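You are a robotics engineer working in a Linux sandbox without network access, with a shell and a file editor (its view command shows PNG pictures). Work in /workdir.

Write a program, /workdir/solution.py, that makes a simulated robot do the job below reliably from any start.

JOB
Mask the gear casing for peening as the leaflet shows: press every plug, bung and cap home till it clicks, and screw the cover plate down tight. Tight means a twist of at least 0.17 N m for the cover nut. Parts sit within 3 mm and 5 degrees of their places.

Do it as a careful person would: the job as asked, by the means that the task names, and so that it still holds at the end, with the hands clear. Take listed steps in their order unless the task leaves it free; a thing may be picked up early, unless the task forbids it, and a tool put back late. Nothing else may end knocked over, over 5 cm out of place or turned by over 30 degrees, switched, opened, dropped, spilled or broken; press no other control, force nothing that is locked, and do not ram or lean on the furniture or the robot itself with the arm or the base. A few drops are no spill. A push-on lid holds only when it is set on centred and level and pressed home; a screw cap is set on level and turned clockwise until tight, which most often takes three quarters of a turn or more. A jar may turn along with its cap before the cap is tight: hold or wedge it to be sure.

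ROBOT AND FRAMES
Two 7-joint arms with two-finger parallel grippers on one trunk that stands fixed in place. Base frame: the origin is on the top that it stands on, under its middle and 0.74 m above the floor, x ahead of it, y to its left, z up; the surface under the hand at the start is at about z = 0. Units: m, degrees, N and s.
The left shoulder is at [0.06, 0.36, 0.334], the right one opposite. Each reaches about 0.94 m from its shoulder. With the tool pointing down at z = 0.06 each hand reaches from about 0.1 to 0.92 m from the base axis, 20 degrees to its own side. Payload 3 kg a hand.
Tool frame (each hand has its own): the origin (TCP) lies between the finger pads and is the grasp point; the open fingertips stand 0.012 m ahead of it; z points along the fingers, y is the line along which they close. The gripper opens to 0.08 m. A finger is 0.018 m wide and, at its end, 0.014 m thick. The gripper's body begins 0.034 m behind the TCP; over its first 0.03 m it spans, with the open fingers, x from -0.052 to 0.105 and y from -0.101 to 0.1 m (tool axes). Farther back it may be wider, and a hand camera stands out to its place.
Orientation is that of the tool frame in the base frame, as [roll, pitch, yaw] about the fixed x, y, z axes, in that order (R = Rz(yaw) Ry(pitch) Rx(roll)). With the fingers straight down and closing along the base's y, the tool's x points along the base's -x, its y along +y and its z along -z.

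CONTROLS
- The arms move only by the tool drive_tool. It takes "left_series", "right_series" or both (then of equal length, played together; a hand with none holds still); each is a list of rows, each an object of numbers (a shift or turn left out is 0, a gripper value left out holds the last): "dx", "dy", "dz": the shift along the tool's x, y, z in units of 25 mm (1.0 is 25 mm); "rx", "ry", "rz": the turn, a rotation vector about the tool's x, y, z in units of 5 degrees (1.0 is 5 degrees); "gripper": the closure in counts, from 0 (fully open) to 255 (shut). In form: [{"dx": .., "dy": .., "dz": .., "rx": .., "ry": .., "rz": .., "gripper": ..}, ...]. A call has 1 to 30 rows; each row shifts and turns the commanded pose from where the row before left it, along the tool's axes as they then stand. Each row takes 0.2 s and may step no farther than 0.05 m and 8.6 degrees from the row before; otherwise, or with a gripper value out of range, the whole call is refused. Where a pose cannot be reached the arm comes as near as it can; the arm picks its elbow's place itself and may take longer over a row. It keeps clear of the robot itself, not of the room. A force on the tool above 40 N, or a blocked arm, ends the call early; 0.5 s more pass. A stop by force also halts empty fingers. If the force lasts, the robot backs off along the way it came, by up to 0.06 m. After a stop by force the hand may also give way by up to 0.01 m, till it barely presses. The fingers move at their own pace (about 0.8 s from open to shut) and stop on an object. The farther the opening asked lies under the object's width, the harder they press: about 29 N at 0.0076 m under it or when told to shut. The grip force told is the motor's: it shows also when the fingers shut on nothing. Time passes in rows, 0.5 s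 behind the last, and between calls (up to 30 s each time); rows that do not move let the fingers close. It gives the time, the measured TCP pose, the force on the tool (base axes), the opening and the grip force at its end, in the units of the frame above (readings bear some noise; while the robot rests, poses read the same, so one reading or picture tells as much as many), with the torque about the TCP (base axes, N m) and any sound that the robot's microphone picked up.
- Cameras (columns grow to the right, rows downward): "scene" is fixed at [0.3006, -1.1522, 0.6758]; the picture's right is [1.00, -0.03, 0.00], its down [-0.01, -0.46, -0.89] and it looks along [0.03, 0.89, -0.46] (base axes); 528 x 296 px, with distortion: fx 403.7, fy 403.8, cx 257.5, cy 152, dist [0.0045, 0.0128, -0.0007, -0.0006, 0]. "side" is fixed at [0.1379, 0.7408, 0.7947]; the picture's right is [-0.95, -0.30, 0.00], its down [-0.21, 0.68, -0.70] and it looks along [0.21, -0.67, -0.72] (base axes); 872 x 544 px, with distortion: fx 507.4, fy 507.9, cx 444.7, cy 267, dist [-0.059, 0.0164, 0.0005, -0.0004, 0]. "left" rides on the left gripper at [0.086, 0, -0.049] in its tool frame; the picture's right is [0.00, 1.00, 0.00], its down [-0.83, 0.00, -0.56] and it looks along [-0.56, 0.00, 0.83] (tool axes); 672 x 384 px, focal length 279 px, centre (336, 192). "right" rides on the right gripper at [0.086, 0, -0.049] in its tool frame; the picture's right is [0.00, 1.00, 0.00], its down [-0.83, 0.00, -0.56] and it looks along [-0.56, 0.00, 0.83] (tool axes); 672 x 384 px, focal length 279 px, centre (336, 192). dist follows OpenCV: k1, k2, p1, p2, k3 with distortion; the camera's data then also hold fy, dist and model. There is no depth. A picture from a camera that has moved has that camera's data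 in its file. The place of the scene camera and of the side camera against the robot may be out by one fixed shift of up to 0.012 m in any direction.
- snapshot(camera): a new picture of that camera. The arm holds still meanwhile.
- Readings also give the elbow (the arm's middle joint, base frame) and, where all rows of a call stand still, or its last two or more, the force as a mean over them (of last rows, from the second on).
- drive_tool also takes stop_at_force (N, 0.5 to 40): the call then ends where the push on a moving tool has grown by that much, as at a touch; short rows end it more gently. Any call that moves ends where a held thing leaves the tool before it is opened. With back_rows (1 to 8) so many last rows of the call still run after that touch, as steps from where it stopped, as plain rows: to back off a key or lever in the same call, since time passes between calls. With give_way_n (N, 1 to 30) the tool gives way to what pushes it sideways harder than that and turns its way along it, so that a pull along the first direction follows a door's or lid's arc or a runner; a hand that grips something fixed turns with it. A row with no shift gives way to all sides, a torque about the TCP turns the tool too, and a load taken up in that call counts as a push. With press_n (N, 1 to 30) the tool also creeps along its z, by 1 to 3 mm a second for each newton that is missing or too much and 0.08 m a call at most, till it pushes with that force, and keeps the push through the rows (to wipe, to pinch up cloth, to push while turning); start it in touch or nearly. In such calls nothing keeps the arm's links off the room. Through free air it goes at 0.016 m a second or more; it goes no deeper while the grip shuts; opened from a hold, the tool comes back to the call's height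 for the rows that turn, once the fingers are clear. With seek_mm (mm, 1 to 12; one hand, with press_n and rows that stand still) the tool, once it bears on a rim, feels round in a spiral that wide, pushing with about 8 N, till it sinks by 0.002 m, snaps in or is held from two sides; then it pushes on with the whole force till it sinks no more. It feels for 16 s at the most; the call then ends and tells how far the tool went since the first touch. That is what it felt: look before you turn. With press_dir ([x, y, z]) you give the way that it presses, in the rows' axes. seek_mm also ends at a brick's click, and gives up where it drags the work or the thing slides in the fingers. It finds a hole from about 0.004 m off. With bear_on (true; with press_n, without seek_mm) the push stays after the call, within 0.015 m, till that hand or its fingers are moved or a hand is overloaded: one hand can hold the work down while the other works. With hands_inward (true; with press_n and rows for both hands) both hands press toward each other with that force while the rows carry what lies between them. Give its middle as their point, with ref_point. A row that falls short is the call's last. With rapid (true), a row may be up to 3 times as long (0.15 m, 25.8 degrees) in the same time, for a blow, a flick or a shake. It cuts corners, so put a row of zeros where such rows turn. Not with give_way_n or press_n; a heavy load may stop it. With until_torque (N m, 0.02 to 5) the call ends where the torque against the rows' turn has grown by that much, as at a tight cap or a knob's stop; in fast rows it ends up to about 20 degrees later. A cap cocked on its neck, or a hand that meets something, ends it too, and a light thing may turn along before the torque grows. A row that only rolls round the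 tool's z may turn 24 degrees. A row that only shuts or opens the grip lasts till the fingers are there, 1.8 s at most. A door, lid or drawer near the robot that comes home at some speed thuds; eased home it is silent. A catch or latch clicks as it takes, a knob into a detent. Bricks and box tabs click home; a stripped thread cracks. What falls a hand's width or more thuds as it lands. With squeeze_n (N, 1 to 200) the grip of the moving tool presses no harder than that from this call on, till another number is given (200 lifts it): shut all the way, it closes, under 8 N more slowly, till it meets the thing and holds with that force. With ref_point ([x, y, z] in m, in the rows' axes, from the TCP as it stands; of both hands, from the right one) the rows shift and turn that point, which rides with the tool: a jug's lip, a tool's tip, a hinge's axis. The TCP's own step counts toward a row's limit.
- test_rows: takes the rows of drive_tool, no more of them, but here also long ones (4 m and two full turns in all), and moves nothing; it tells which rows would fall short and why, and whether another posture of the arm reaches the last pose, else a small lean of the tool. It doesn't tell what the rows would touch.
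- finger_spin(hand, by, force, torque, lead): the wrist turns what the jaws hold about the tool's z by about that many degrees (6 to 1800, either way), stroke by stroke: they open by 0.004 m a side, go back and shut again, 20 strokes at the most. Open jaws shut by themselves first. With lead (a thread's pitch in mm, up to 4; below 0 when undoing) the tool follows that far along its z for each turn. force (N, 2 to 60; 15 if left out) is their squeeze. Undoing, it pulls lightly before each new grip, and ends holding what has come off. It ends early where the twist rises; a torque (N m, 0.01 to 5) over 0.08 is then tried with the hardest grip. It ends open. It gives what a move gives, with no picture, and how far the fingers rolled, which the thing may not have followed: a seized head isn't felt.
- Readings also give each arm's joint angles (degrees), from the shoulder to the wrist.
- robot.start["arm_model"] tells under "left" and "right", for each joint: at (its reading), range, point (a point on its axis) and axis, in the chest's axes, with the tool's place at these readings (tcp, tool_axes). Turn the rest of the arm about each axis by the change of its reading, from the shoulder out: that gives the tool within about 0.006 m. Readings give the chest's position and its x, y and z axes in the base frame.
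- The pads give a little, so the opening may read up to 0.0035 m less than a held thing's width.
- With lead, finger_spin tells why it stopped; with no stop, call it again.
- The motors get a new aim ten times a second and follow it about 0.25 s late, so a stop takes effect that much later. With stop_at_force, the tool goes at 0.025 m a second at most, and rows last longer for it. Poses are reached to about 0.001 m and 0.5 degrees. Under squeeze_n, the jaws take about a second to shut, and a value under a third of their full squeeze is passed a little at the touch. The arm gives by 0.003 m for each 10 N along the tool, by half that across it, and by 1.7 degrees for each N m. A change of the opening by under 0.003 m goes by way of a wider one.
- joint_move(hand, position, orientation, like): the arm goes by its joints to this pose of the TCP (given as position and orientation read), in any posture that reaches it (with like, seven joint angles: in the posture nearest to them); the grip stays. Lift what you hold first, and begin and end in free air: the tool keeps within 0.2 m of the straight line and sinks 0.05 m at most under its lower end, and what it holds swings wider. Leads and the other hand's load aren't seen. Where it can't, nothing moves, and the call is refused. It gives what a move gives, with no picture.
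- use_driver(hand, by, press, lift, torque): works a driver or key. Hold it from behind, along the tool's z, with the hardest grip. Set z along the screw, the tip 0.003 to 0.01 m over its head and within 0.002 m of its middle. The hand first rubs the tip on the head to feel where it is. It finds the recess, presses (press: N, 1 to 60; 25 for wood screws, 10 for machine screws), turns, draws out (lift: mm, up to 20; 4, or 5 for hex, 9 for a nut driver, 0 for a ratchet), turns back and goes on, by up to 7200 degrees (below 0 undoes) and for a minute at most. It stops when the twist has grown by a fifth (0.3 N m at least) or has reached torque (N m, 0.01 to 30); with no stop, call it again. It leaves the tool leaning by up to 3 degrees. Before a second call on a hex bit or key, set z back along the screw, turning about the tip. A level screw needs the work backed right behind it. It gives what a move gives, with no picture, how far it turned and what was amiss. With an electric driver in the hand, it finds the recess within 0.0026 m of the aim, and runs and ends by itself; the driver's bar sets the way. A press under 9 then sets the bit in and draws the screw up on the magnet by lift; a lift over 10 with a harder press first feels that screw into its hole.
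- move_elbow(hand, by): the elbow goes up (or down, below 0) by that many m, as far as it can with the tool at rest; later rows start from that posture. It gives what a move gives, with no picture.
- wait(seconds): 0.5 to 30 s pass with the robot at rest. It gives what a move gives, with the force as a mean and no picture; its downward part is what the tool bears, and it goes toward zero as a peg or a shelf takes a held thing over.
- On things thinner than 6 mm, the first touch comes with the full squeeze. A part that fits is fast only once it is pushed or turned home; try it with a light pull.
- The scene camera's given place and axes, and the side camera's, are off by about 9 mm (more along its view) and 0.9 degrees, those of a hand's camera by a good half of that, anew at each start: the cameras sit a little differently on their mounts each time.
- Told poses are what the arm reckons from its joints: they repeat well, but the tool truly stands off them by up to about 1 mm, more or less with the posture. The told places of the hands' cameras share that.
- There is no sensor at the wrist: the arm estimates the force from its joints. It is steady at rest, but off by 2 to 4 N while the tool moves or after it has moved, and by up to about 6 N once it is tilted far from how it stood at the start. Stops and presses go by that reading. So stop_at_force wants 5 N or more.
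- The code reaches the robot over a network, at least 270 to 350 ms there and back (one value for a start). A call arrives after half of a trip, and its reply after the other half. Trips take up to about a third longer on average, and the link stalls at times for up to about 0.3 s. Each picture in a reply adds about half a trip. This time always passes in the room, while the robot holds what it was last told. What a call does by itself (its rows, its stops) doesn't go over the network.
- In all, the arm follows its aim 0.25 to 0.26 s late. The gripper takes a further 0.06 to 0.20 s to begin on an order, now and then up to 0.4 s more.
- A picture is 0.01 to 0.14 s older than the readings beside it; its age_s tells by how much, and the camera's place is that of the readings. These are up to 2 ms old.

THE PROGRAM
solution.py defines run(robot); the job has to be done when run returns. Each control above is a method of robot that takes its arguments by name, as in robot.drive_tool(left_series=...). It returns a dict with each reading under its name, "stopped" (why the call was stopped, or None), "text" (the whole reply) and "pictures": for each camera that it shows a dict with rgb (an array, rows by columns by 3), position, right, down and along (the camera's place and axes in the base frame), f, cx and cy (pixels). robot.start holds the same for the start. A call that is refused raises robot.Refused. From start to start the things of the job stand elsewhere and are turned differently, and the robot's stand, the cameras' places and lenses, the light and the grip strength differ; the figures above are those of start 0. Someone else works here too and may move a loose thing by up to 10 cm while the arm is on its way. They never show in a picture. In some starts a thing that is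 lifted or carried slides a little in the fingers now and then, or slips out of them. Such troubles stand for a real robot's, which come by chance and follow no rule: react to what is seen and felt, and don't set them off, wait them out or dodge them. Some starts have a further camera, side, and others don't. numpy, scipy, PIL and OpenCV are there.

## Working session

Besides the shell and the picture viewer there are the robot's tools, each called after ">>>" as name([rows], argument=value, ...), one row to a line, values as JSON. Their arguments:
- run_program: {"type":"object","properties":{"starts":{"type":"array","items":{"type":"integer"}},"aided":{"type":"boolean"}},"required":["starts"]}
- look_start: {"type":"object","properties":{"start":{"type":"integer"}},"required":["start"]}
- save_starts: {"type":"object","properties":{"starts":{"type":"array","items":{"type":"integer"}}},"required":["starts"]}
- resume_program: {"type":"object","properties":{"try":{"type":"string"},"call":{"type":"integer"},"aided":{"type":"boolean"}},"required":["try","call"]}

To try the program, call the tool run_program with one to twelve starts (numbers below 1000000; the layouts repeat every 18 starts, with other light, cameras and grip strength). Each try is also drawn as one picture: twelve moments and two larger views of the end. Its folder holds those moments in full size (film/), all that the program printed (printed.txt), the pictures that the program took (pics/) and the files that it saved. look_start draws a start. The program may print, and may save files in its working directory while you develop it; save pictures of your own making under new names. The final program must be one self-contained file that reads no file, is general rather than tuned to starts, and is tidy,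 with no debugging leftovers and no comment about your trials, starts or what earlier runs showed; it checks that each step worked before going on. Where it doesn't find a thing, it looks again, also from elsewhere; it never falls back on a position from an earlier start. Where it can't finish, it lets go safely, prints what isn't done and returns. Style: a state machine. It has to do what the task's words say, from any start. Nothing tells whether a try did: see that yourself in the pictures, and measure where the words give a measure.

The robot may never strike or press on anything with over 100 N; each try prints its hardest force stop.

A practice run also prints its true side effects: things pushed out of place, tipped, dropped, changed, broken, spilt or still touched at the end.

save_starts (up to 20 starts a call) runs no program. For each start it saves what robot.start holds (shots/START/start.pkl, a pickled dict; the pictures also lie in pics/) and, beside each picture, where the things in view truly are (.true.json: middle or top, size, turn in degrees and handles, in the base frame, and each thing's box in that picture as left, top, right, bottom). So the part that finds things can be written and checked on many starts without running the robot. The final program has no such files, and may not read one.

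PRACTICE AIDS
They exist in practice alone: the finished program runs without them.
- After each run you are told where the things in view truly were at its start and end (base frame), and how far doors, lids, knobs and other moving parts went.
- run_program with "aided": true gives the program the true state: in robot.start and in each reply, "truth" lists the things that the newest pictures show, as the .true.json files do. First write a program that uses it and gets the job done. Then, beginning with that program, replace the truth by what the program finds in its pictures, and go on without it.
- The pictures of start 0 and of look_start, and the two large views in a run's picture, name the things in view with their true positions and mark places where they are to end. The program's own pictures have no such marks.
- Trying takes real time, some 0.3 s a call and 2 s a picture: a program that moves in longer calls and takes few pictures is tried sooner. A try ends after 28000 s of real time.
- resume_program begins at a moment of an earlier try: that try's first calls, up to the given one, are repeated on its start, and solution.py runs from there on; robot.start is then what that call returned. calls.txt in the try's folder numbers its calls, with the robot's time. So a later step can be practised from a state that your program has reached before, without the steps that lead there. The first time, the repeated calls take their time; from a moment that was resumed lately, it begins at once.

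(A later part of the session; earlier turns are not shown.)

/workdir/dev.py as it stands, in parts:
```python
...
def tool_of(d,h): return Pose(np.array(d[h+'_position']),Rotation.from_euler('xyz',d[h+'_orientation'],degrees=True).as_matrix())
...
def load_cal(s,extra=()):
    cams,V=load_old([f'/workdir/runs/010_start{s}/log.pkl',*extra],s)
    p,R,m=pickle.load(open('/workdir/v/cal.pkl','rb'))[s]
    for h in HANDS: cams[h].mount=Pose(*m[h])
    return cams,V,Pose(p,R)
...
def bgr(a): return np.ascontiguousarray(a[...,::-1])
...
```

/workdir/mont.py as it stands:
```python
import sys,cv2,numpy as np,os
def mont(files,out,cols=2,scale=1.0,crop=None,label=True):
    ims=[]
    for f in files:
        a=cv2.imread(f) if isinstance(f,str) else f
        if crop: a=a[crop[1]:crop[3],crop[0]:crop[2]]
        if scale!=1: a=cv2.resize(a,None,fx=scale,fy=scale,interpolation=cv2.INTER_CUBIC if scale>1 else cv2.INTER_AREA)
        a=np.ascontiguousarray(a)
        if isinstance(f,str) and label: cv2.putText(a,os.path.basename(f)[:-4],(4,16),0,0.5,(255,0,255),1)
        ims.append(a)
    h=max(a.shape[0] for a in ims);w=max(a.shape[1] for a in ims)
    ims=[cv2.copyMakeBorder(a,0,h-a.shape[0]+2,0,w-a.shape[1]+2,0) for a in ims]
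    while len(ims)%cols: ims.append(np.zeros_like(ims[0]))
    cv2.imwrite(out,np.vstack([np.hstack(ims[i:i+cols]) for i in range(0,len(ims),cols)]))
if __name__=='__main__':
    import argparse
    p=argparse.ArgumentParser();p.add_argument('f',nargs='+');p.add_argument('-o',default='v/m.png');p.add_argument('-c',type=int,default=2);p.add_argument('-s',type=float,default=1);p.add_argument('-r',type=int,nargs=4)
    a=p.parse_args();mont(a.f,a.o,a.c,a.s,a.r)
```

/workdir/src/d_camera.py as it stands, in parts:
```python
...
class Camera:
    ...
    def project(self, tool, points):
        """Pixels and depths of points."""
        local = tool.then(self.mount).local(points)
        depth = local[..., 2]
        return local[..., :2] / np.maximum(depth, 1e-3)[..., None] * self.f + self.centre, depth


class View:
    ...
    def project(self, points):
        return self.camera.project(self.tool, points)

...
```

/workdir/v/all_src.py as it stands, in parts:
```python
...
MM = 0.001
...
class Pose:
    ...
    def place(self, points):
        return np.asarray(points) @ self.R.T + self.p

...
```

```bash
cd /workdir && cat src/f_room.py; cat t5.py; cat mkexp.sh base.py exp.py
```

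```text
# ------------------------------------------------------------------- room

FINE_SHAPE = (2 * BENCH_SHAPE[0], 2 * BENCH_SHAPE[1])   # height maps have cells of 1 mm
CLUTTER_HEIGHT, WALL_HEIGHT = 0.17, 0.9


def cells_of(points, origin=BENCH[0], shape=FINE_SHAPE):
    cells = np.rint((points[..., :2] - origin) / MM).astype(int)
    return np.clip(cells[..., 0], 0, shape[0] - 1), np.clip(cells[..., 1], 0, shape[1] - 1)


def stamp(heights, pose, shape):
    """Raises a height map to the blocks of a shape."""
    for outline, top in shape:
        mask = np.zeros(FINE_SHAPE, np.uint8)
        corners = (pose.place(outline)[:, :2] - BENCH[0]) / MM
        cv2.fillConvexPoly(mask, np.rint(corners[:, ::-1] * 16).astype(np.int32), 1, shift=4)
        np.maximum(heights, top, out=heights, where=mask > 0)


def rim_of(outline, count=40):
    """Points along a convex outline, and the ways outward."""
    sides = np.roll(outline, -1, 0) - outline
    points = outline[:, None] + sides[:, None] * np.linspace(0.04, 0.96, count)[:, None]
    return points.reshape(-1, 3), np.repeat(unit(np.cross(sides, UP)), count, axis=0)


def find_outline(mat, points, ways, yaws):
    """The pose of an outline with mat outside it and none inside, or None."""
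    pose, score = search([mat], contrast_pattern(points, ways, 4 * MM, 4 * MM), yaws)
    spots, weights = contrast_pattern(points, ways, 2 * MM, 2 * MM)
    smooth = cv2.GaussianBlur(mat, (0, 0), 1.0)

    def moved(change):
        return pose.then(flat_pose(change[0] * MM, change[1] * MM, change[2] / 2))

    def misfit(change):
        cells = (moved(change).place(spots)[:, :2] - BENCH[0]) / CELL
        return -weights @ map_coordinates(smooth, cells.T, order=1)

    best = minimize(misfit, np.zeros(3), method="Nelder-Mead", options={"initial_simplex": 2 * np.eye(4, 3)})
    return moved(best.x) if score > 0.5 else None


class Room:
    """What is known of the bench: the furniture as height maps, and the parts."""

    def __init__(self):
        self.seats = make_seats()
        self.casing = None
        self.loose, self.fitted = [], []
        self.ground = np.zeros(FINE_SHAPE, np.float32)   # the top of all that isn't a part
        self.floor = self.ground                         # the same without rims, rings and studs
        self.barred = np.zeros(FINE_SHAPE, bool)         # where no part can rest

    def furnish(self, views):
        """Maps the casing, tray, rack, leaflet, clutter and wall; tells if the leaflet was found."""
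        shown = np.max([view.from_above(view.clear, 9 * MM) for view in views], axis=0) > 0.99
        mat = np.max([view.from_above(view.mat * view.clear, 9 * MM) for view in views], axis=0)
        self.ground = np.zeros(FINE_SHAPE, np.float32)
        stamp(self.ground, self.casing, CASING_SHAPE)

        def unclaimed():
            return np.where(shown & (self.ground[::2, ::2] == 0), mat, np.float32(0.5))

        tray = find_outline(unclaimed(), *rim_of(TRAY_SHAPE[0][0]), range(-90, 90, 3))
        if tray:
            stamp(self.ground, tray, TRAY_SHAPE)
        rack = find_outline(unclaimed(), *rim_of(RACK_SHAPE[0][0]), range(-45, 45, 3))
        if rack:
            stamp(self.ground, self._turned_rack(views, rack), RACK_SHAPE)
        points, ways = rim_of(block(15, 210, 0, 15)[0], 60)
        front = (ways[:, 0] < 0.5) & ((ways[:, 0] < -0.5) | (np.arange(len(ways)) % 3 == 0))
        stand = find_outline(unclaimed(), points[front], ways[front], range(-30, 30, 2))
        tall = np.zeros(FINE_SHAPE, np.float32)
        if stand:
            stamp(tall, stand, STAND_SHAPE)
        self._add_clutter(tall, mat > 0.5)
        self.barred = tall > 0
        beside = np.repeat((mat > 0.5).sum(0) < 25, 2)
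        self.barred[:, beside] = True
        self.ground = np.maximum(self.ground, tall)
        self.floor = cv2.morphologyEx(self.ground, cv2.MORPH_OPEN, np.ones((27, 27), np.uint8))
        return stand is not None

    @staticmethod
    def _turned_rack(views, rack):
        """The rack's pose, turned by quarters so that its sockets lie where they show."""
        rims = [rim_of(outline, 1) for outline, _ in RACK_SHAPE[1:]]
        pattern = contrast_pattern(*map(np.vstack, zip(*rims)), 6 * MM, -2 * MM)
        turned, _ = search([shade_map(view, 22 * MM) for view in views if view.shows(rack.p[None])[0]], pattern,
                           heading(rack.R[:, 0]) + np.arange(0, 360, 90), within(rack.p, 5 * MM))
        return Pose(rack.p, turned.R) if turned else rack

    def _add_clutter(self, tall, mat):
        """Whatever hides the mat and reaches back to the wall is taken to be tall."""
        rows, columns = (np.nonzero(mat.sum(axis) > 25)[0] for axis in (1, 0))
        unknown = ~mat & ~grown((self.ground + tall)[::2, ::2] > 0, 3)
        unknown[:round((self.casing.p[0] - BENCH[0, 0]) / CELL)] = False
        unknown[:, :columns[0] + 4] = unknown[:, columns[-1] - 4:] = False
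        _, labels = cv2.connectedComponents(grown(grown(unknown, -10), 10).view(np.uint8))
        clutter = (labels > 0) & np.isin(labels, labels[rows[-1] - 12:])
        tall[np.repeat(np.repeat(clutter, 2, 0), 2, 1) & (tall == 0)] = CLUTTER_HEIGHT
        tall[2 * rows[-1]:] = WALL_HEIGHT

    def heights(self, without=None):
        """The height map with the parts on it."""
        heights = self.ground.copy()
        for part in self.loose + self.fitted:
            if part is not without:
                skin = part.skin()
                np.maximum.at(heights, cells_of(skin), skin[:, 2])
        return heights

    def seat_pose(self, seat):
        """The pose of a part's middle when it is home there."""
        return self.casing.then(flat_pose(*seat.at[:2], 90 * (seat.kind is PLATE),
                                          seat.at[2] + seat.kind.length / 2))

    # -- round parts in pictures

    def _usable(self, view, pixels, colour, middle, without=None):
        """Which pixels could show a part at that place: nothing hides it, no other part is there."""
        eye = view.pose.p
        back = np.linalg.norm(middle - eye) - np.arange(0, 0.12, 3 * MM)
        points = eye + view.rays(pixels)[:, None] * back[back > 0, None]
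        ground = self.ground[cells_of(points)]
        level = min(self.floor[cells_of(middle)], middle[2])
        hidden = (ground + 3 * MM > points[..., 2]) & (ground > level + 6 * MM)
        usable = ~view.blind(colour, pixels) & ~hidden.any(1)
        for part in self.loose + self.fitted:
            if part is not without and part.kind.colour == colour:
                usable &= part.misses(view, pixels) > 3.5 * MM * np.linalg.norm(part.pose.p - eye)
        return usable

    def sight(self, view, kind, middle, spare, without=None):
        """The rays of a view along the outline of that colour, near a place."""
        pixels = view.cover(kind.colour)[1]
        off = np.cross(view.rays(pixels), middle - view.pose.p)
        pixels = pixels[np.linalg.norm(off, axis=1) < np.hypot(kind.radius, kind.length / 2) + spare]
        pixels = pixels[self._usable(view, pixels, kind.colour, middle, without)]
        return Sight.of(view, pixels, middle)

    def overlap(self, view, kind, middles, axes, without=None):
        """For poses near each other: the shares of the part's outline that show its colour, that
        don't, and that the colour spills over it."""
        middle = np.median(middles, axis=0)
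        centre, depth = view.project(middle)
        radius = (np.hypot(kind.radius, kind.length / 2) + 9 * MM) * view.camera.f / max(depth, 0.02)
        if depth < 0.03 or (abs(centre - view.camera.centre) > view.camera.centre + radius).any():
            return np.zeros((3, len(middles)))
        steps = np.arange(-round(radius), radius, max(1, round(radius / 20)))
        pixels = np.rint(centre) + np.stack(np.meshgrid(steps, steps), -1).reshape(-1, 2)
        rays = view.rays(pixels)
        miss = misses(kind, middles, axes, np.broadcast_to(view.pose.p, rays.shape), rays)
        usable = self._usable(view, pixels, kind.colour, middle, without)
        share = map_coordinates(view.cover(kind.colour)[0].astype(np.float32), pixels.T[::-1], order=0) > 0.5
        inside, around = miss < 0, (miss >= 0) & (miss < 4 * MM)
        counts = [(inside & share & usable), (inside & ~share & usable), (around & share & usable)]
        return np.sum(counts, axis=2) / np.maximum(inside.sum(1), 1)

    def match(self, views, kind, middles, axes, without=None):
        """How well each pose agrees with the views, from 0 to 1, and how many views' worth shows."""
        hit, lack, spill = sum(self.overlap(view, kind, middles, axes, without) for view in views)
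        return hit / (hit + lack + spill + 0.02), hit + lack

    def _resting(self, kind, middles, axes):
        """A prior for fits: the parts rest on the floor under them and keep their tilts."""
        floors, tilts = self.floor[cells_of(middles)], axes[:, 2]
        upright = abs(tilts) > 0.95

        def prior(moved, leaned):
            sunk = (floors + lowest_of(kind, leaned) - moved[..., 2]) / (2 * MM)
            lean = np.where(upright[:, None], leaned * [1, 1, 0] / 0.06, (leaned - axes) * UP / 0.12)
            return np.concatenate([sunk[..., None], lean], -1)
        return prior

    def _spots(self, view, colour):
        """Pixels amid the patches of a colour that no known part accounts for."""
        mask = view.masks[colour].copy()
        pixels = np.argwhere(mask)[:, ::-1]
        for part in self.loose + self.fitted:
            if part.kind.colour == colour and len(pixels):
                known = pixels[part.misses(view, pixels) < 2 * MM]
                mask[known[:, 1], known[:, 0]] = False
        count, labels, stats, _ = cv2.connectedComponentsWithStats(mask.view(np.uint8))
        for label in np.nonzero(stats[1:count, cv2.CC_STAT_AREA] > 25)[0] + 1:
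            patch = np.argwhere(labels == label)[:, ::-1]
            middle = self._landing(view, patch.mean(0), np.array([12 * MM]))
            if middle is None:
                continue
            area = len(patch) * (view.project(middle[0])[1] / view.camera.f) ** 2
            whole = max(2 * kind.radius * kind.length for kind in KINDS if kind.colour == colour)
            if 40 * MM ** 2 < area < 4 * whole:
                yield patch.mean(0)
                if area > 0.7 * whole:                   # perhaps two parts that touch
                    offsets = patch - patch.mean(0)
                    first = offsets @ np.linalg.svd(offsets, full_matrices=False)[2][0] > 0
                    yield from (patch[first].mean(0), patch[~first].mean(0))

    def _landing(self, view, pixel, heights):
        """Where a pixel's ray comes down to those heights over the floor; None if no part can be there."""
        line = view.pose.p + np.outer(np.arange(0.04, 0.8, MM), view.rays(pixel))
        cells = cells_of(line)
        low = line[:, 2] - self.floor[cells] < heights[:, None]
        steps = low.argmax(1)
        inside = (line[steps, :2] > BENCH[0]) & (line[steps, :2] < BENCH[1])
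        return line[steps] if low.any(1).all() and inside.all() and not self.barred[cells][steps].all() else None

    def _candidate(self, views, view, colour, pixel):
        """The part of that colour that best explains the patch at this pixel, or None."""
        best, found = 0.0, None
        for kind in KINDS:
            axes = resting_axes(kind)
            middles = self._landing(view, pixel, lowest_of(kind, axes)) if kind.colour == colour else None
            if middles is None:
                continue
            sight = Sight.joined([self.sight(each, kind, middles[0], 12 * MM) for each in views])
            sight = sight.only(slice(None, None, len(sight.rays) // 350 + 1))
            sight.weights *= 2
            middles, axes = fit_round(kind, middles, axes, sight, self._resting(kind, middles, axes))
            scores, _ = self.match(views, kind, middles, axes)
            scores += 0.02 * (axes[:, 2] > 0.95)
            if scores.max() > best:
                best, found = scores.max(), Part(kind, pose_along(middles[scores.argmax()], axes[scores.argmax()]))
        return found

    def _add_sights(self, part, views):
        """Adds what these views show of a part, and fits it to the sharpest of all its sights."""
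        for view in views:
            sight = self.sight(view, part.kind, part.pose.p, 5 * MM, part)
            near = abs(misses(part.kind, part.pose.p, part.axis, sight.eyes, sight.rays)) < 2 * MM + sight.errors
            if near.sum() > 12:
                part.sights.append(sight.only(near))
        part.sights = sorted(part.sights, key=lambda sight: sight.errors[0])[:7]
        if part.sights:
            part.pose = self._refitted(part, Sight.joined(part.sights), (3, 2, 1.5, 1.5, 1.5))

    def _refitted(self, part, sight, slack):
        middles, axes = part.pose.p[None], part.axis[None]
        middles, axes = fit_round(part.kind, middles, axes, sight, self._resting(part.kind, middles, axes), slack)
        return pose_along(middles[0], axes[0])

    def detect(self, views):
        """Adds the round parts that these views show and that aren't known yet."""
        candidates = {}
        for least in (0.84, 0.76, 0.62):
            for view, colour in product(views, COLOURS):
                for pixel in list(self._spots(view, colour)):
                    if any(part.kind.colour == colour and part.misses(view, pixel[None])[0] < 0
                           for part in self.loose):
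                        continue
                    key = (view, colour, *np.rint(pixel))
                    if key not in candidates:
                        candidates[key] = self._candidate(views, view, colour, pixel)
                    part = candidates[key]
                    if part:
                        score, shown = self.match(views, part.kind, part.pose.p[None], part.axis[None])
                        if score[0] > least and shown[0] > 0.55:
                            self._add_sights(part, views)
                            self.loose.append(part)

    def review(self, view):
        """Checks the loose round parts against a new view: refines them, or drops those that are gone."""
        for part in [part for part in self.loose if part.kind is not PLATE]:
            score, shown = self.match([view], part.kind, part.pose.p[None], part.axis[None], part)
            if shown[0] < 0.5:
                continue
            if score[0] < 0.75:
                sight = self.sight(view, part.kind, part.pose.p, 8 * MM, part)
                pose = self._refitted(part, sight, (16, 12, 8, 6, 4, 3, 2, 2))
                score, _ = self.match([view], part.kind, pose.p[None], pose.R[None, :, 2], part)
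                if score[0] < 0.55:
                    self.loose.remove(part)
                    continue
                if np.linalg.norm(pose.p - part.pose.p) > 4 * MM:
                    part.pose, part.sights = pose, []
            self._add_sights(part, [view])
        self.detect([view])

    # -- the plate

    def detect_plate(self, views):
        """Adds the plate, if these views show it lying on the bench or on the casing."""
        rim, ways = rim_of(block(*PLATE_HALF[:2] / MM, 0)[0], 20)
        pattern = (np.vstack([rim * 0.3, rim - ways * 5 * MM, rim + ways * 7 * MM]),
                   np.repeat([0.5, 0.5, -0.6], len(rim)) / len(rim))
        floor, best, found = self.floor[::2, ::2], 0.55, None
        free = ~grown(self.barred[::2, ::2], 8)
        for level, allowed in ((2 * MM, free & (floor < 15 * MM)), (62 * MM, free & (floor > 40 * MM))):
            black, shown = (sum(view.from_above(view.clear * mask(view), level + 8 * MM) for view in views)
                            for mask in (View.black, lambda view: 1))
            pose, score = search([black / np.maximum(shown, 1)], pattern, range(0, 180, 4), allowed)
            under = max(level, self.floor[cells_of(pose.p)])
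            pose, share = fit_plate(views, pose.shifted(UP * (under + PLATE_HALF[2])), [8, 8, 2, 1, 1, 5])
            print("plate",level,score,share,pose.p)
            if score > 0.55 and share > best:
                best, found = share, Part(PLATE, pose, list(views))
        if found:
            self.loose.append(found)
from dev import *
ims=[]
for s in map(int,sys.argv[1:]):
    cams,V,c=load_cal(s); r=Room(); r.casing=c
    t=time.time(); ok=r.furnish(V); t1=time.time(); r.detect(V); t2=time.time(); r.detect_plate(V); t3=time.time()
    print(s,ok,len(r.loose),'%.1f %.1f %.1f'%(t1-t,t2-t1,t3-t2)); print(*['   '+x for x in compare(r,s)],sep='\n')
    a=hpic(r); m=np.median([np.stack([v.from_above(v.rgb[...,k],.009,np.nan) for k in (2,1,0)],-1) for v in V[:1]],0)
    import warnings; warnings.simplefilter('ignore')
    m=np.nanmedian([np.stack([v.from_above(v.rgb[...,k],.009,np.nan) for k in (2,1,0)],-1) for v in V],0); m=cv2.resize(np.uint8(np.nan_to_num(m)),None,fx=2,fy=2)
    e=cv2.Canny(np.uint8(np.clip(r.heights()*4000,0,255)),20,20)>0; m[e]=(255,0,255)
    ims+=[cv2.resize(x,None,fx=.55,fy=.55,interpolation=cv2.INTER_AREA) for x in (a,m)]
mont(ims,'v/m.png',2)
#!/bin/bash
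cd /workdir; (cat src/a_geo.py; sed 's/class Arm:/class Arm2:/' src/b_arm.py; cat base.py exp.py -) > solution.py
import numpy as np, pickle, time
from scipy.spatial.transform import Rotation as Rot
def R_of(o): return Rot.from_euler('xyz',o,degrees=True).as_matrix()
def o_of(R): return [float(v) for v in Rot.from_matrix(R).as_euler('xyz',degrees=True)]
def Rz(a): return Rot.from_euler('z',a,degrees=True).as_matrix()
def Ry(a): return Rot.from_euler('y',a,degrees=True).as_matrix()
def Rx(a): return Rot.from_euler('x',a,degrees=True).as_matrix()
DOWN=np.diag([-1.,1,-1])
def down(yaw=0,tilt=0): return Rz(yaw)@DOWN@Ry(tilt)
class B:
    def __init__(s,robot):
        s.r=robot; s.last=dict(robot.start); s.log=[]
    def up(s,x,show=False):
        s.last.update(x)
        if show: print(x['text'])
        return x
    def pose(s,h): return np.array(s.last[h+'_position']),R_of(s.last[h+'_orientation'])
    def rows(s,h,p,R,step=0.04,ang=8,g=None):
        p0,R0=s.pose(h)
        rv=Rot.from_matrix(R0.T@R).as_rotvec()
        n=int(max(1,np.ceil(np.linalg.norm(p-p0)/step),np.ceil(np.degrees(np.linalg.norm(rv))/ang)))
        out=[];Rc=R0
        for i in range(n):
            d=Rc.T@(p-p0)/n/0.025; w=np.degrees(rv)/n/5
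            row=dict(dx=d[0],dy=d[1],dz=d[2],rx=w[0],ry=w[1],rz=w[2])
            row={k:float(v) for k,v in row.items()}
            if g is not None: row['gripper']=g
            out.append(row); Rc=Rc@Rot.from_rotvec(rv/n).as_matrix()
        return out
    def go(s,h,p,R,step=0.04,ang=8,g=None,show=False,**k):
        p=np.array(p,float)
        rows=s.rows(h,p,R,step,ang,g)
        for i in range(0,len(rows),30):
            x=s.up(s.r.drive_tool(**{h+'_series':rows[i:i+30]},**k),show)
            if x['stopped']: print('STOP',x['stopped']); break
        p1,R1=s.pose(h)
        print(h,'go',np.round(p,4),'err',np.round((p1-p)*1000,1),round(np.degrees(Rot.from_matrix(R1.T@R).magnitude()),2),'t',x['t'],list(x['pictures']),s.last[h+'_joint angles'])
        return x
    def snap(s,c):
        x=s.up(s.r.snapshot(camera=c))
        d={k:v for k,v in s.last.items() if k not in('pictures','arm_model')}; d['pic']=x['pictures'][c]; d['cam']=c
        s.log.append(d); return x
    def save(s,n='log.pkl'): pickle.dump(s.log,open(n,'wb'))
class Arm:
    def __init__(s,m,chest):
        s.at=np.array(m['at']);s.lo,s.hi=np.array(m['range']).T
        s.pt=np.array(m['point'])+chest;ax=np.array(m['axis']);s.ax=ax/np.linalg.norm(ax,axis=1)[:,None]
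        u,_,vt=np.linalg.svd(np.array(m['tool_axes']).T);s.R=u@vt;s.p=np.array(m['tcp'])+chest
    def fk(s,q):
        R=np.eye(3);t=np.zeros(3);P=[];A=[]
        for i in range(7):
            P.append(R@s.pt[i]+t);A.append(R@s.ax[i])
            Q=Rot.from_rotvec(s.ax[i]*np.radians(q[i]-s.at[i])).as_matrix()
            t=t+R@(s.pt[i]-Q@s.pt[i]);R=R@Q
        return R@s.p+t,R@s.R,np.array(P),np.array(A)
    def ik(s,p,R,q0,qn=None):
        q=np.array(q0,float)
        for it in range(150):
            p1,R1,P,A=s.fk(q);e=np.r_[p-p1,0.2*Rot.from_matrix(R@R1.T).as_rotvec()]
            J=np.vstack([np.cross(A,p1-P).T,0.2*A.T]);Ji=J.T@np.linalg.inv(J@J.T+1e-4*np.eye(6))
            dq=np.degrees(Ji@e)
            if qn is not None and it<100: dq+=(np.eye(7)-Ji@J)@((qn-q)*np.array([.5,.1,1,.1,.5,.1,.05]))*0.3
            q=np.clip(q+dq/max(1,abs(dq).max()/15),s.lo+2,s.hi-2)
        return q,np.linalg.norm(e)
NOM=np.array([15,0,10,130,0,50,10.])
def setup(b):
    b.arm={h:Arm(b.r.start['arm_model'][h],np.array([0,0,0.3339])) for h in('left','right')}
    def jm(h,p,R):
        best=None
        for q7 in(-150,-50,60):
            q0=NOM.copy();q0[6]=q7
            q,e=b.arm[h].ik(np.array(p),R,q0,NOM)
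            if best is None or e<best[1]-1e-4: best=(q,e)
        try:
            x=b.up(b.r.joint_move(hand=h,position=[float(v) for v in p],orientation=o_of(R),like=[float(v) for v in best[0]]))
            b.cmd[h]=(np.array(p,float),R)
            print('jm',h,np.round(p,3),x['stopped'],np.round(best[0]),round(best[1],4),b.last[h+'_joint angles'],x['t']); return True
        except b.r.Refused as e: print('refused',e); return False
    b.jm=jm; b.cmd={h:b.pose(h) for h in('left','right')}
    def rep(h,tag,x):
        extra=[l[:260].replace('stopped in row','STOP').replace('the force on the tool','F').replace("the commanded pose now lies on the row's line, as far along as the tool got",'') for l in x['text'].split('\n') if not l.startswith(('left_','right_','chest','t:','left joints','right joints','stops so far'))]
        print(tag,*np.round(np.array(b.last[h+'_position'])*1000,1),'y',b.last[h+'_orientation'][2],'q7',b.last[h+'_joint angles'][6],'F',*b.last[h+'_ft_force'],'Tz',b.last[h+'_torque'][2],'g',round(b.last[h+'_gripper_width']*1000,1),*extra)
    b.rep=rep
    def drv(h,rows,tag='',**k):
        x=b.up(b.r.drive_tool(**{h+'_series':rows},**k)); rep(h,tag,x); return x
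    b.drv=drv
    def mv(h,p,R,step=0.02,tag='mv',g=None,**k):
        rows=b.rows(h,np.array(p,float),R,step,8,g); return drv(h,rows+[{}]*(0 if k else 2),tag,**k)
    b.mv=mv
def cnt(w): return int(round(255*(1-w/0.08)))
SELF=np.where(BALL_JOINT>=4)[0]; SELF=SELF[SELF>=16]; COL=np.where(BALL_JOINT<=1)[0][:7]
def gap(a,ra,b,rb):
    return (np.linalg.norm(a[:,:,None]-b[:,None] if b.ndim==3 else a[:,:,None]-b[None,None],axis=-1)-ra[:,None]-rb[None]).min((1,2))
def setup2(b):
    setup(b)
    b.A={h:Arm2(h,b.r.start['arm_model'][h],np.array([0,0,.334])) for h in HANDS}
    def clear(h,Q):
        o='left' if h=='right' else 'right'
        B=b.A[h].balls(Q);O=b.A[o].balls(np.array(b.last[o+'_joint angles']))[0]
        own=gap(B[:,SELF],BALL_RADIUS[SELF],B[:,COL],BALL_RADIUS[COL])
        ft=gap(B[:,SELF],BALL_RADIUS[SELF],b.A[h].foot[:,:3],b.A[h].foot[:,3])
        ma=gap(B[:,8:],BALL_RADIUS[8:],MAST_BALLS[:,:3],MAST_BALLS[:,3])
        F=np.vstack([np.c_[O,BALL_RADIUS],b.A[o].foot]);ot=gap(B[:,8:],BALL_RADIUS[8:],F[:,:3],F[:,3])
        return np.c_[own,ft,ma,ot]
    b.clear=clear
    def best(h,p,R,lift=0.0):
        Q,m=b.A[h].postures(Pose(np.array(p,float),R),2)
        if lift:
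            Q2,m2=b.A[h].postures(Pose(np.array(p,float)-[0,0,lift],R),2); m=np.minimum(m,m2)
        Q=Q[m>2];m=m[m>2]
        if not len(Q): return None
        c=clear(h,Q).min(1);q0=np.array(b.last[h+'_joint angles'])
        cost=abs(Q-q0).sum(1)/400+abs(Q[:,2])/100+abs(Q[:,4])/100+np.maximum(0,15-m)/5+np.maximum(0,0.04-c)*100
        return Q[cost.argmin()]
    def jm(h,p,R,lift=0.0):
        q=best(h,p,R,lift)
        if q is None: print('no IK',p); return False
        try:
            x=b.up(b.r.joint_move(hand=h,position=[float(v) for v in p],orientation=o_of(R),like=[float(v) for v in q]))
            print('jm',h,np.round(p,3),x['stopped'],np.round(q),b.last[h+'_joint angles'],x['t']); return True
        except b.r.Refused as e: print('refused',e,np.round(q)); return False
    b.jm=jm
C=np.array([0.340,0.068,0.062])
def pick(b,h,xy,z,R,w,snap=True):
    p=np.r_[xy,z]
    b.jm(h,np.r_[xy,0.17],R); b.up(b.r.drive_tool(**{h+'_series':b.rows(h,p+[0,0,0.04],R,g=cnt(w))+[{}]}))
    if snap: b.snap(h)
    b.up(b.r.drive_tool(**{h+'_series':b.rows(h,p,R,0.01)+[{},{}]}))
    b.drv(h,[{'gripper':255}],'grip')
    b.up(b.r.drive_tool(**{h+'_series':b.rows(h,np.r_[xy,0.17],R)}))
    if snap: b.snap(h)
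def over(b,h,p,R):
    p=np.array(p); b.jm(h,np.r_[p[:2],0.17],R)
    b.up(b.r.drive_tool(**{h+'_series':b.rows(h,p,R,0.02)+[{},{}]}))
    b.mv(h,p,R,tag='over')
def steps(b,h,n,dz,fmax=30):
    for i in range(n):
        x=b.drv(h,[{'dz':dz/25},{},{}],'  step')
        if b.last[h+'_ft_force'][2]>fmax or 'click' in x['text']: break
def leave(b,h,w):
    b.drv(h,[{'gripper':cnt(w)}],'open'); p,R=b.pose(h)
    b.up(b.r.drive_tool(**{h+'_series':b.rows(h,p+[0,0,0.04],R)})); b.snap(h)
    b.up(b.r.drive_tool(**{h+'_series':b.rows(h,np.r_[p[:2],0.17],R)}))
```

```bash
cd /workdir && ls runs/011_start13 runs/011_start13/pics && python3 mont.py $(ls runs/011_start13/pics/*left.png | head -5) -o v/m.png -c 2 -s 1 && python3 mont.py $(ls runs/011_start13/pics/*right.png | tail -5) -o v/m2.png -c 2 -s 1; cat solution.py | tail -30
```

```text
runs/011_start13:
calls.txt
film
film.png
log.pkl
pics
printed.txt
solution.py

runs/011_start13/pics:
000_left.json
000_left.png
000_right.json
000_right.png
000_scene.json
000_scene.png
000_side.json
000_side.png
005_left.json
005_left.png
009_left.json
009_left.png
012_left.json
012_left.png
017_left.json
017_left.png
021_left.json
021_left.png
029_right.json
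029_right.png
036_right.json
036_right.png
042_right.json
042_right.png
049_right.json
049_right.png
056_right.json
056_right.png
    b.drv(h,[{'gripper':255}],'grip')
    b.up(b.r.drive_tool(**{h+'_series':b.rows(h,np.r_[xy,0.17],R)}))
    if snap: b.snap(h)
def over(b,h,p,R):
    p=np.array(p); b.jm(h,np.r_[p[:2],0.17],R)
    b.up(b.r.drive_tool(**{h+'_series':b.rows(h,p,R,0.02)+[{},{}]}))
    b.mv(h,p,R,tag='over')
def steps(b,h,n,dz,fmax=30):
    for i in range(n):
        x=b.drv(h,[{'dz':dz/25},{},{}],'  step')
        if b.last[h+'_ft_force'][2]>fmax or 'click' in x['text']: break
def leave(b,h,w):
    b.drv(h,[{'gripper':cnt(w)}],'open'); p,R=b.pose(h)
    b.up(b.r.drive_tool(**{h+'_series':b.rows(h,p+[0,0,0.04],R)})); b.snap(h)
    b.up(b.r.drive_tool(**{h+'_series':b.rows(h,np.r_[p[:2],0.17],R)}))
def run(robot):
    b=B(robot); setup2(b)
    def shot(h): b.up(robot.wait(seconds=0.5)); b.snap(h)
    b.jm('right',[0.40,-0.06,0.27],down(0,0))
    b.jm('left',[0.40,0.17,0.36],down(-90,-56)); shot('left')
    b.jm('right',[0.40,-0.06,0.27],down(90,0)); shot('left')
    b.up(robot.drive_tool(right_series=[{'gripper':cnt(0.025)}])); shot('left')
    b.jm('right',[0.40,-0.06,0.27],down(-90,0)); shot('left')
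    b.jm('right',[0.40,-0.03,0.33],down(90,-85)); shot('left')
    b.jm('left',[0.35,0.45,0.3],down(0,0))
    b.jm('right',[0.40,-0.2,0.3],down(0,0))
    p=np.array([0.509,-0.233,0.0])
    for yaw,z,t in((0,0.08,0),(0,0.05,-20),(90,0.07,0),(-90,0.07,0),(150,0.07,0)):
        b.jm('right',p+[0,0,0.15],down(yaw,t),0.1); b.mv('right',p+[0,0,z],down(yaw,t)); shot('right'); b.mv('right',p+[0,0,0.15],down(yaw,t))
    b.save()
```

```bash
cd /workdir && P=runs/011_start13/pics; python3 mont.py $P/005_left.png $P/009_left.png $P/012_left.png $P/017_left.png $P/021_left.png -o v/m.png -c 2 -s 1 && python3 mont.py $P/029_right.png $P/036_right.png $P/042_right.png $P/049_right.png $P/056_right.png -o v/m2.png -c 2 -s 1
```

```text
(no output)
```

View /workdir/v/m.png

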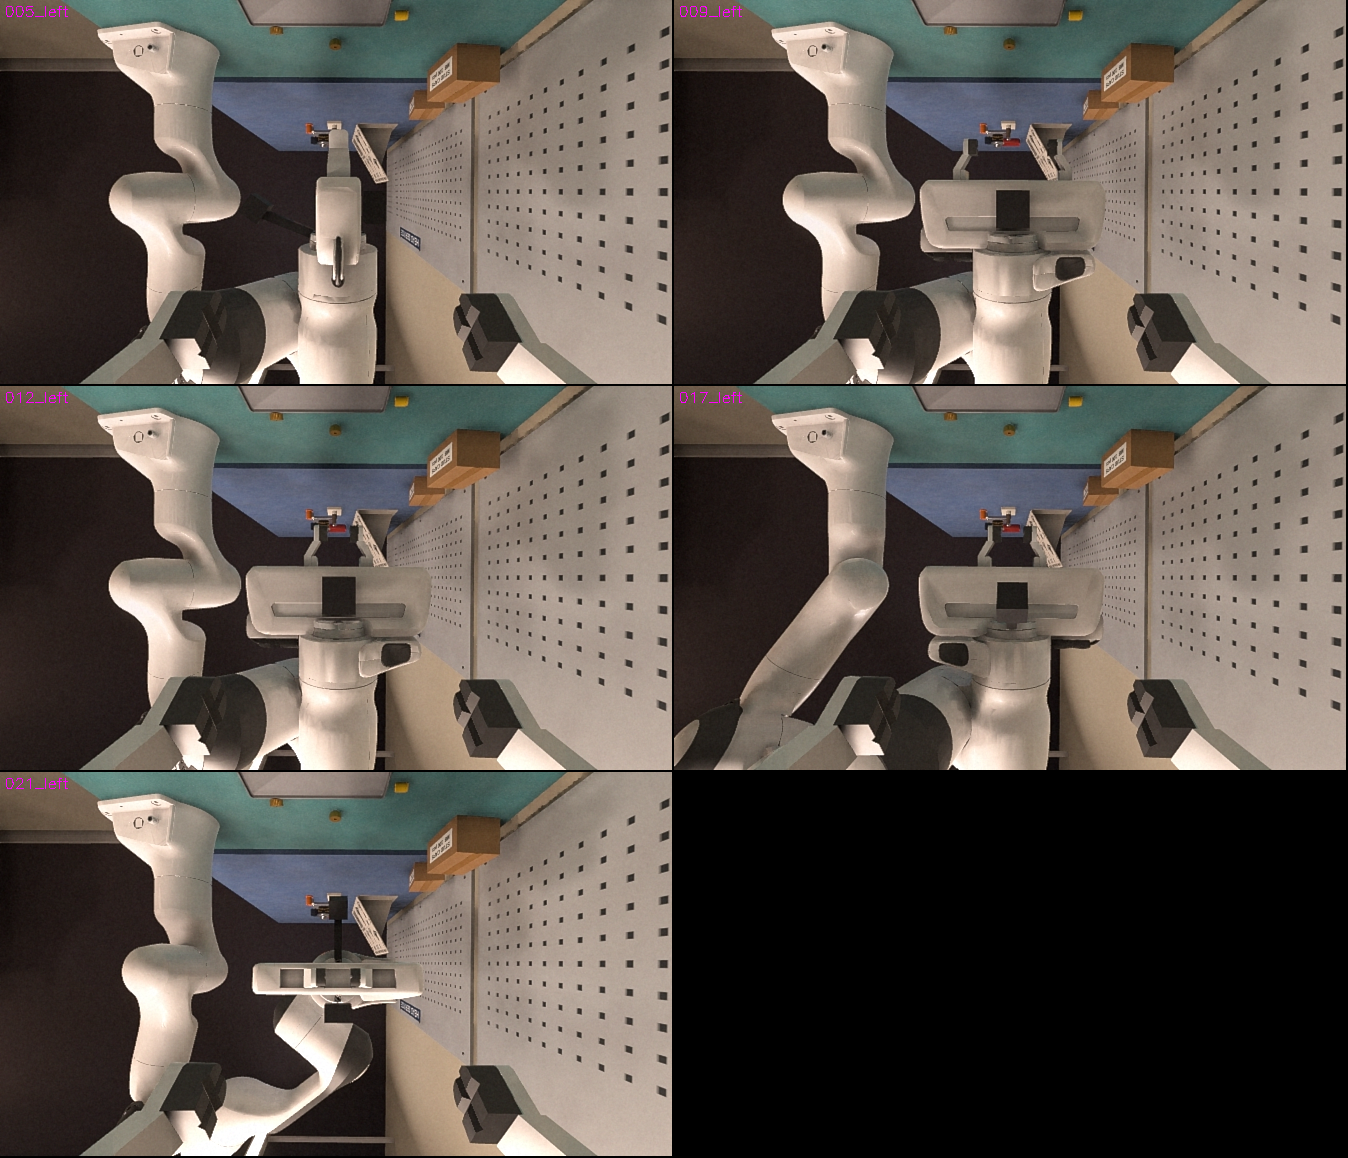

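View /workdir/v/m2.png

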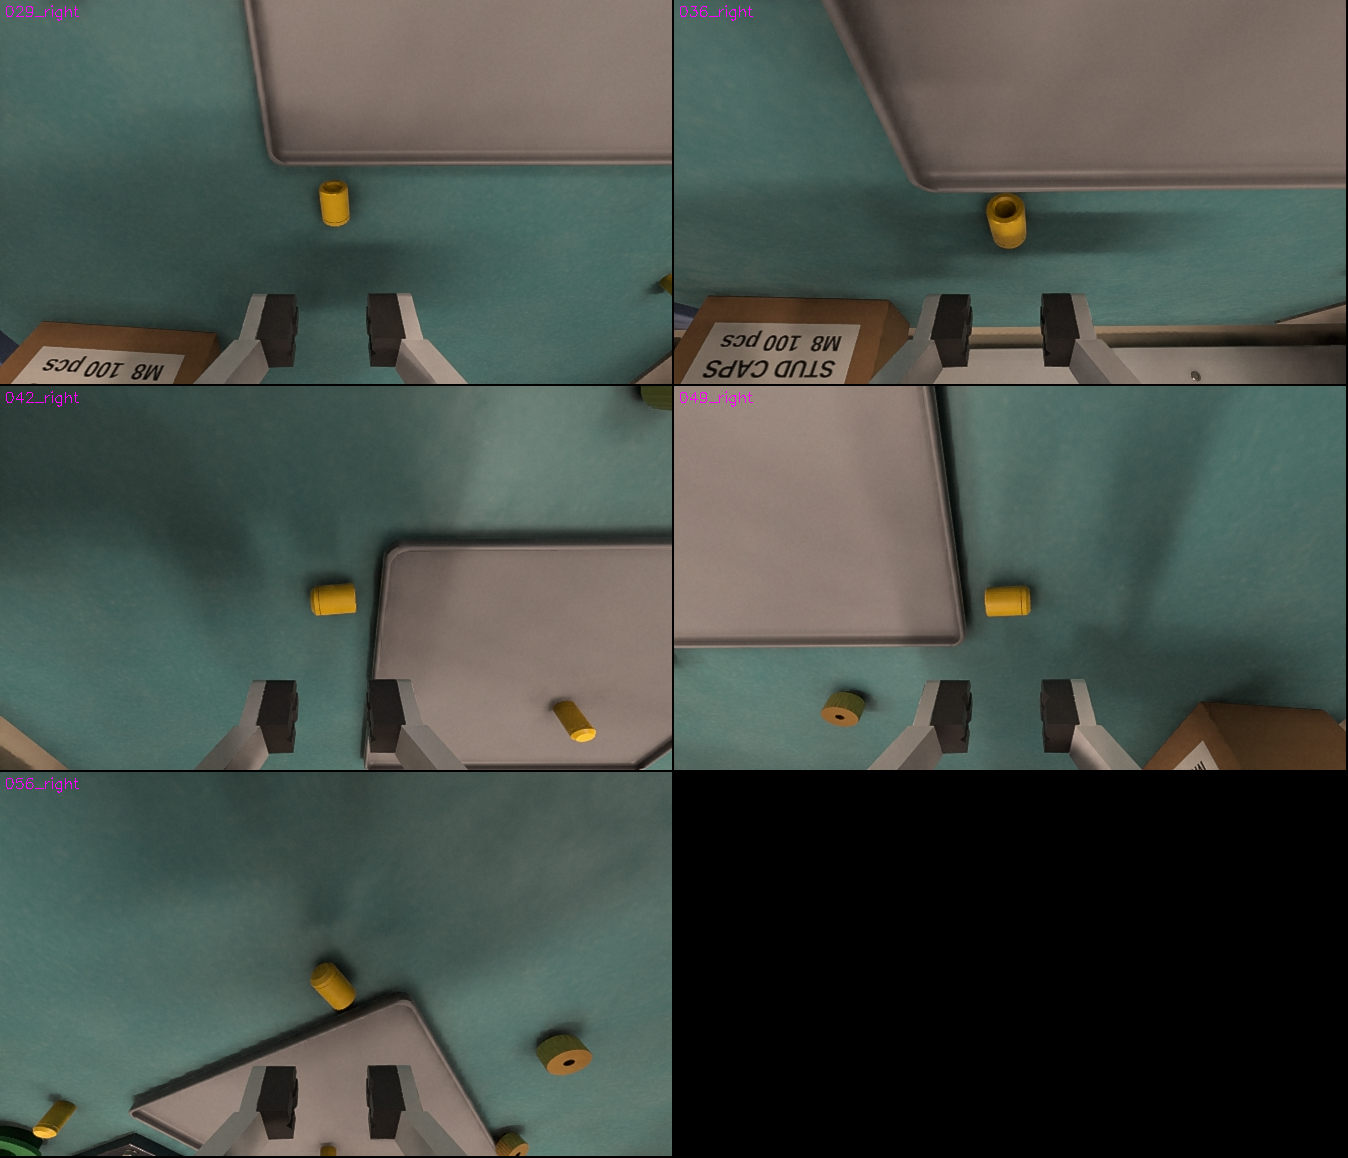

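```bash
cd /workdir && cat > t6.py <<'E'
from dev import *
cams,V,c=load_cal(13,['/workdir/runs/011_start13/log.pkl'])
L=pickle.load(open('runs/011_start13/log.pkl','rb'))
V=V[-10:-5]
BOX=[[-22,22,-103,103,-37,-64],[-30,30,-103,103,-64,-103],[-52,-22,-20,20,-44,-70],[70,105,-17,17,-34,-70]]
ims=[]
for v,d in zip(V,L):
    t=tool_of(d,'right'); a=cv2.resize(bgr(v.rgb),None,fx=3,fy=3,interpolation=cv2.INTER_CUBIC)
    w=d['right_gripper_width']*500
    F=[[-9,9,s*w,s*(w+14.5),12,-12] for s in(-1,1)]+[[-11,11,s*(w+6),s*(w+27),-18,-40] for s in(-1,1)]
    for b in BOX+F:
        P=np.array(list(product(b[:2],b[2:4],b[4:])))*MM
        px=(v.project(t.place(P))[0]+.5)*3
        for i in range(8):
            for k in(1,2,4):
                if i<i^k: cv2.line(a,tuple(px[i].astype(int)),tuple(px[i^k].astype(int)),(255,0,255) if b in BOX else (0,255,0),1)
    ims.append(a[330:900,690:1350])
mont(ims,'v/m.png',3)
E
python3 t6.py
```

```text
(no output)
```

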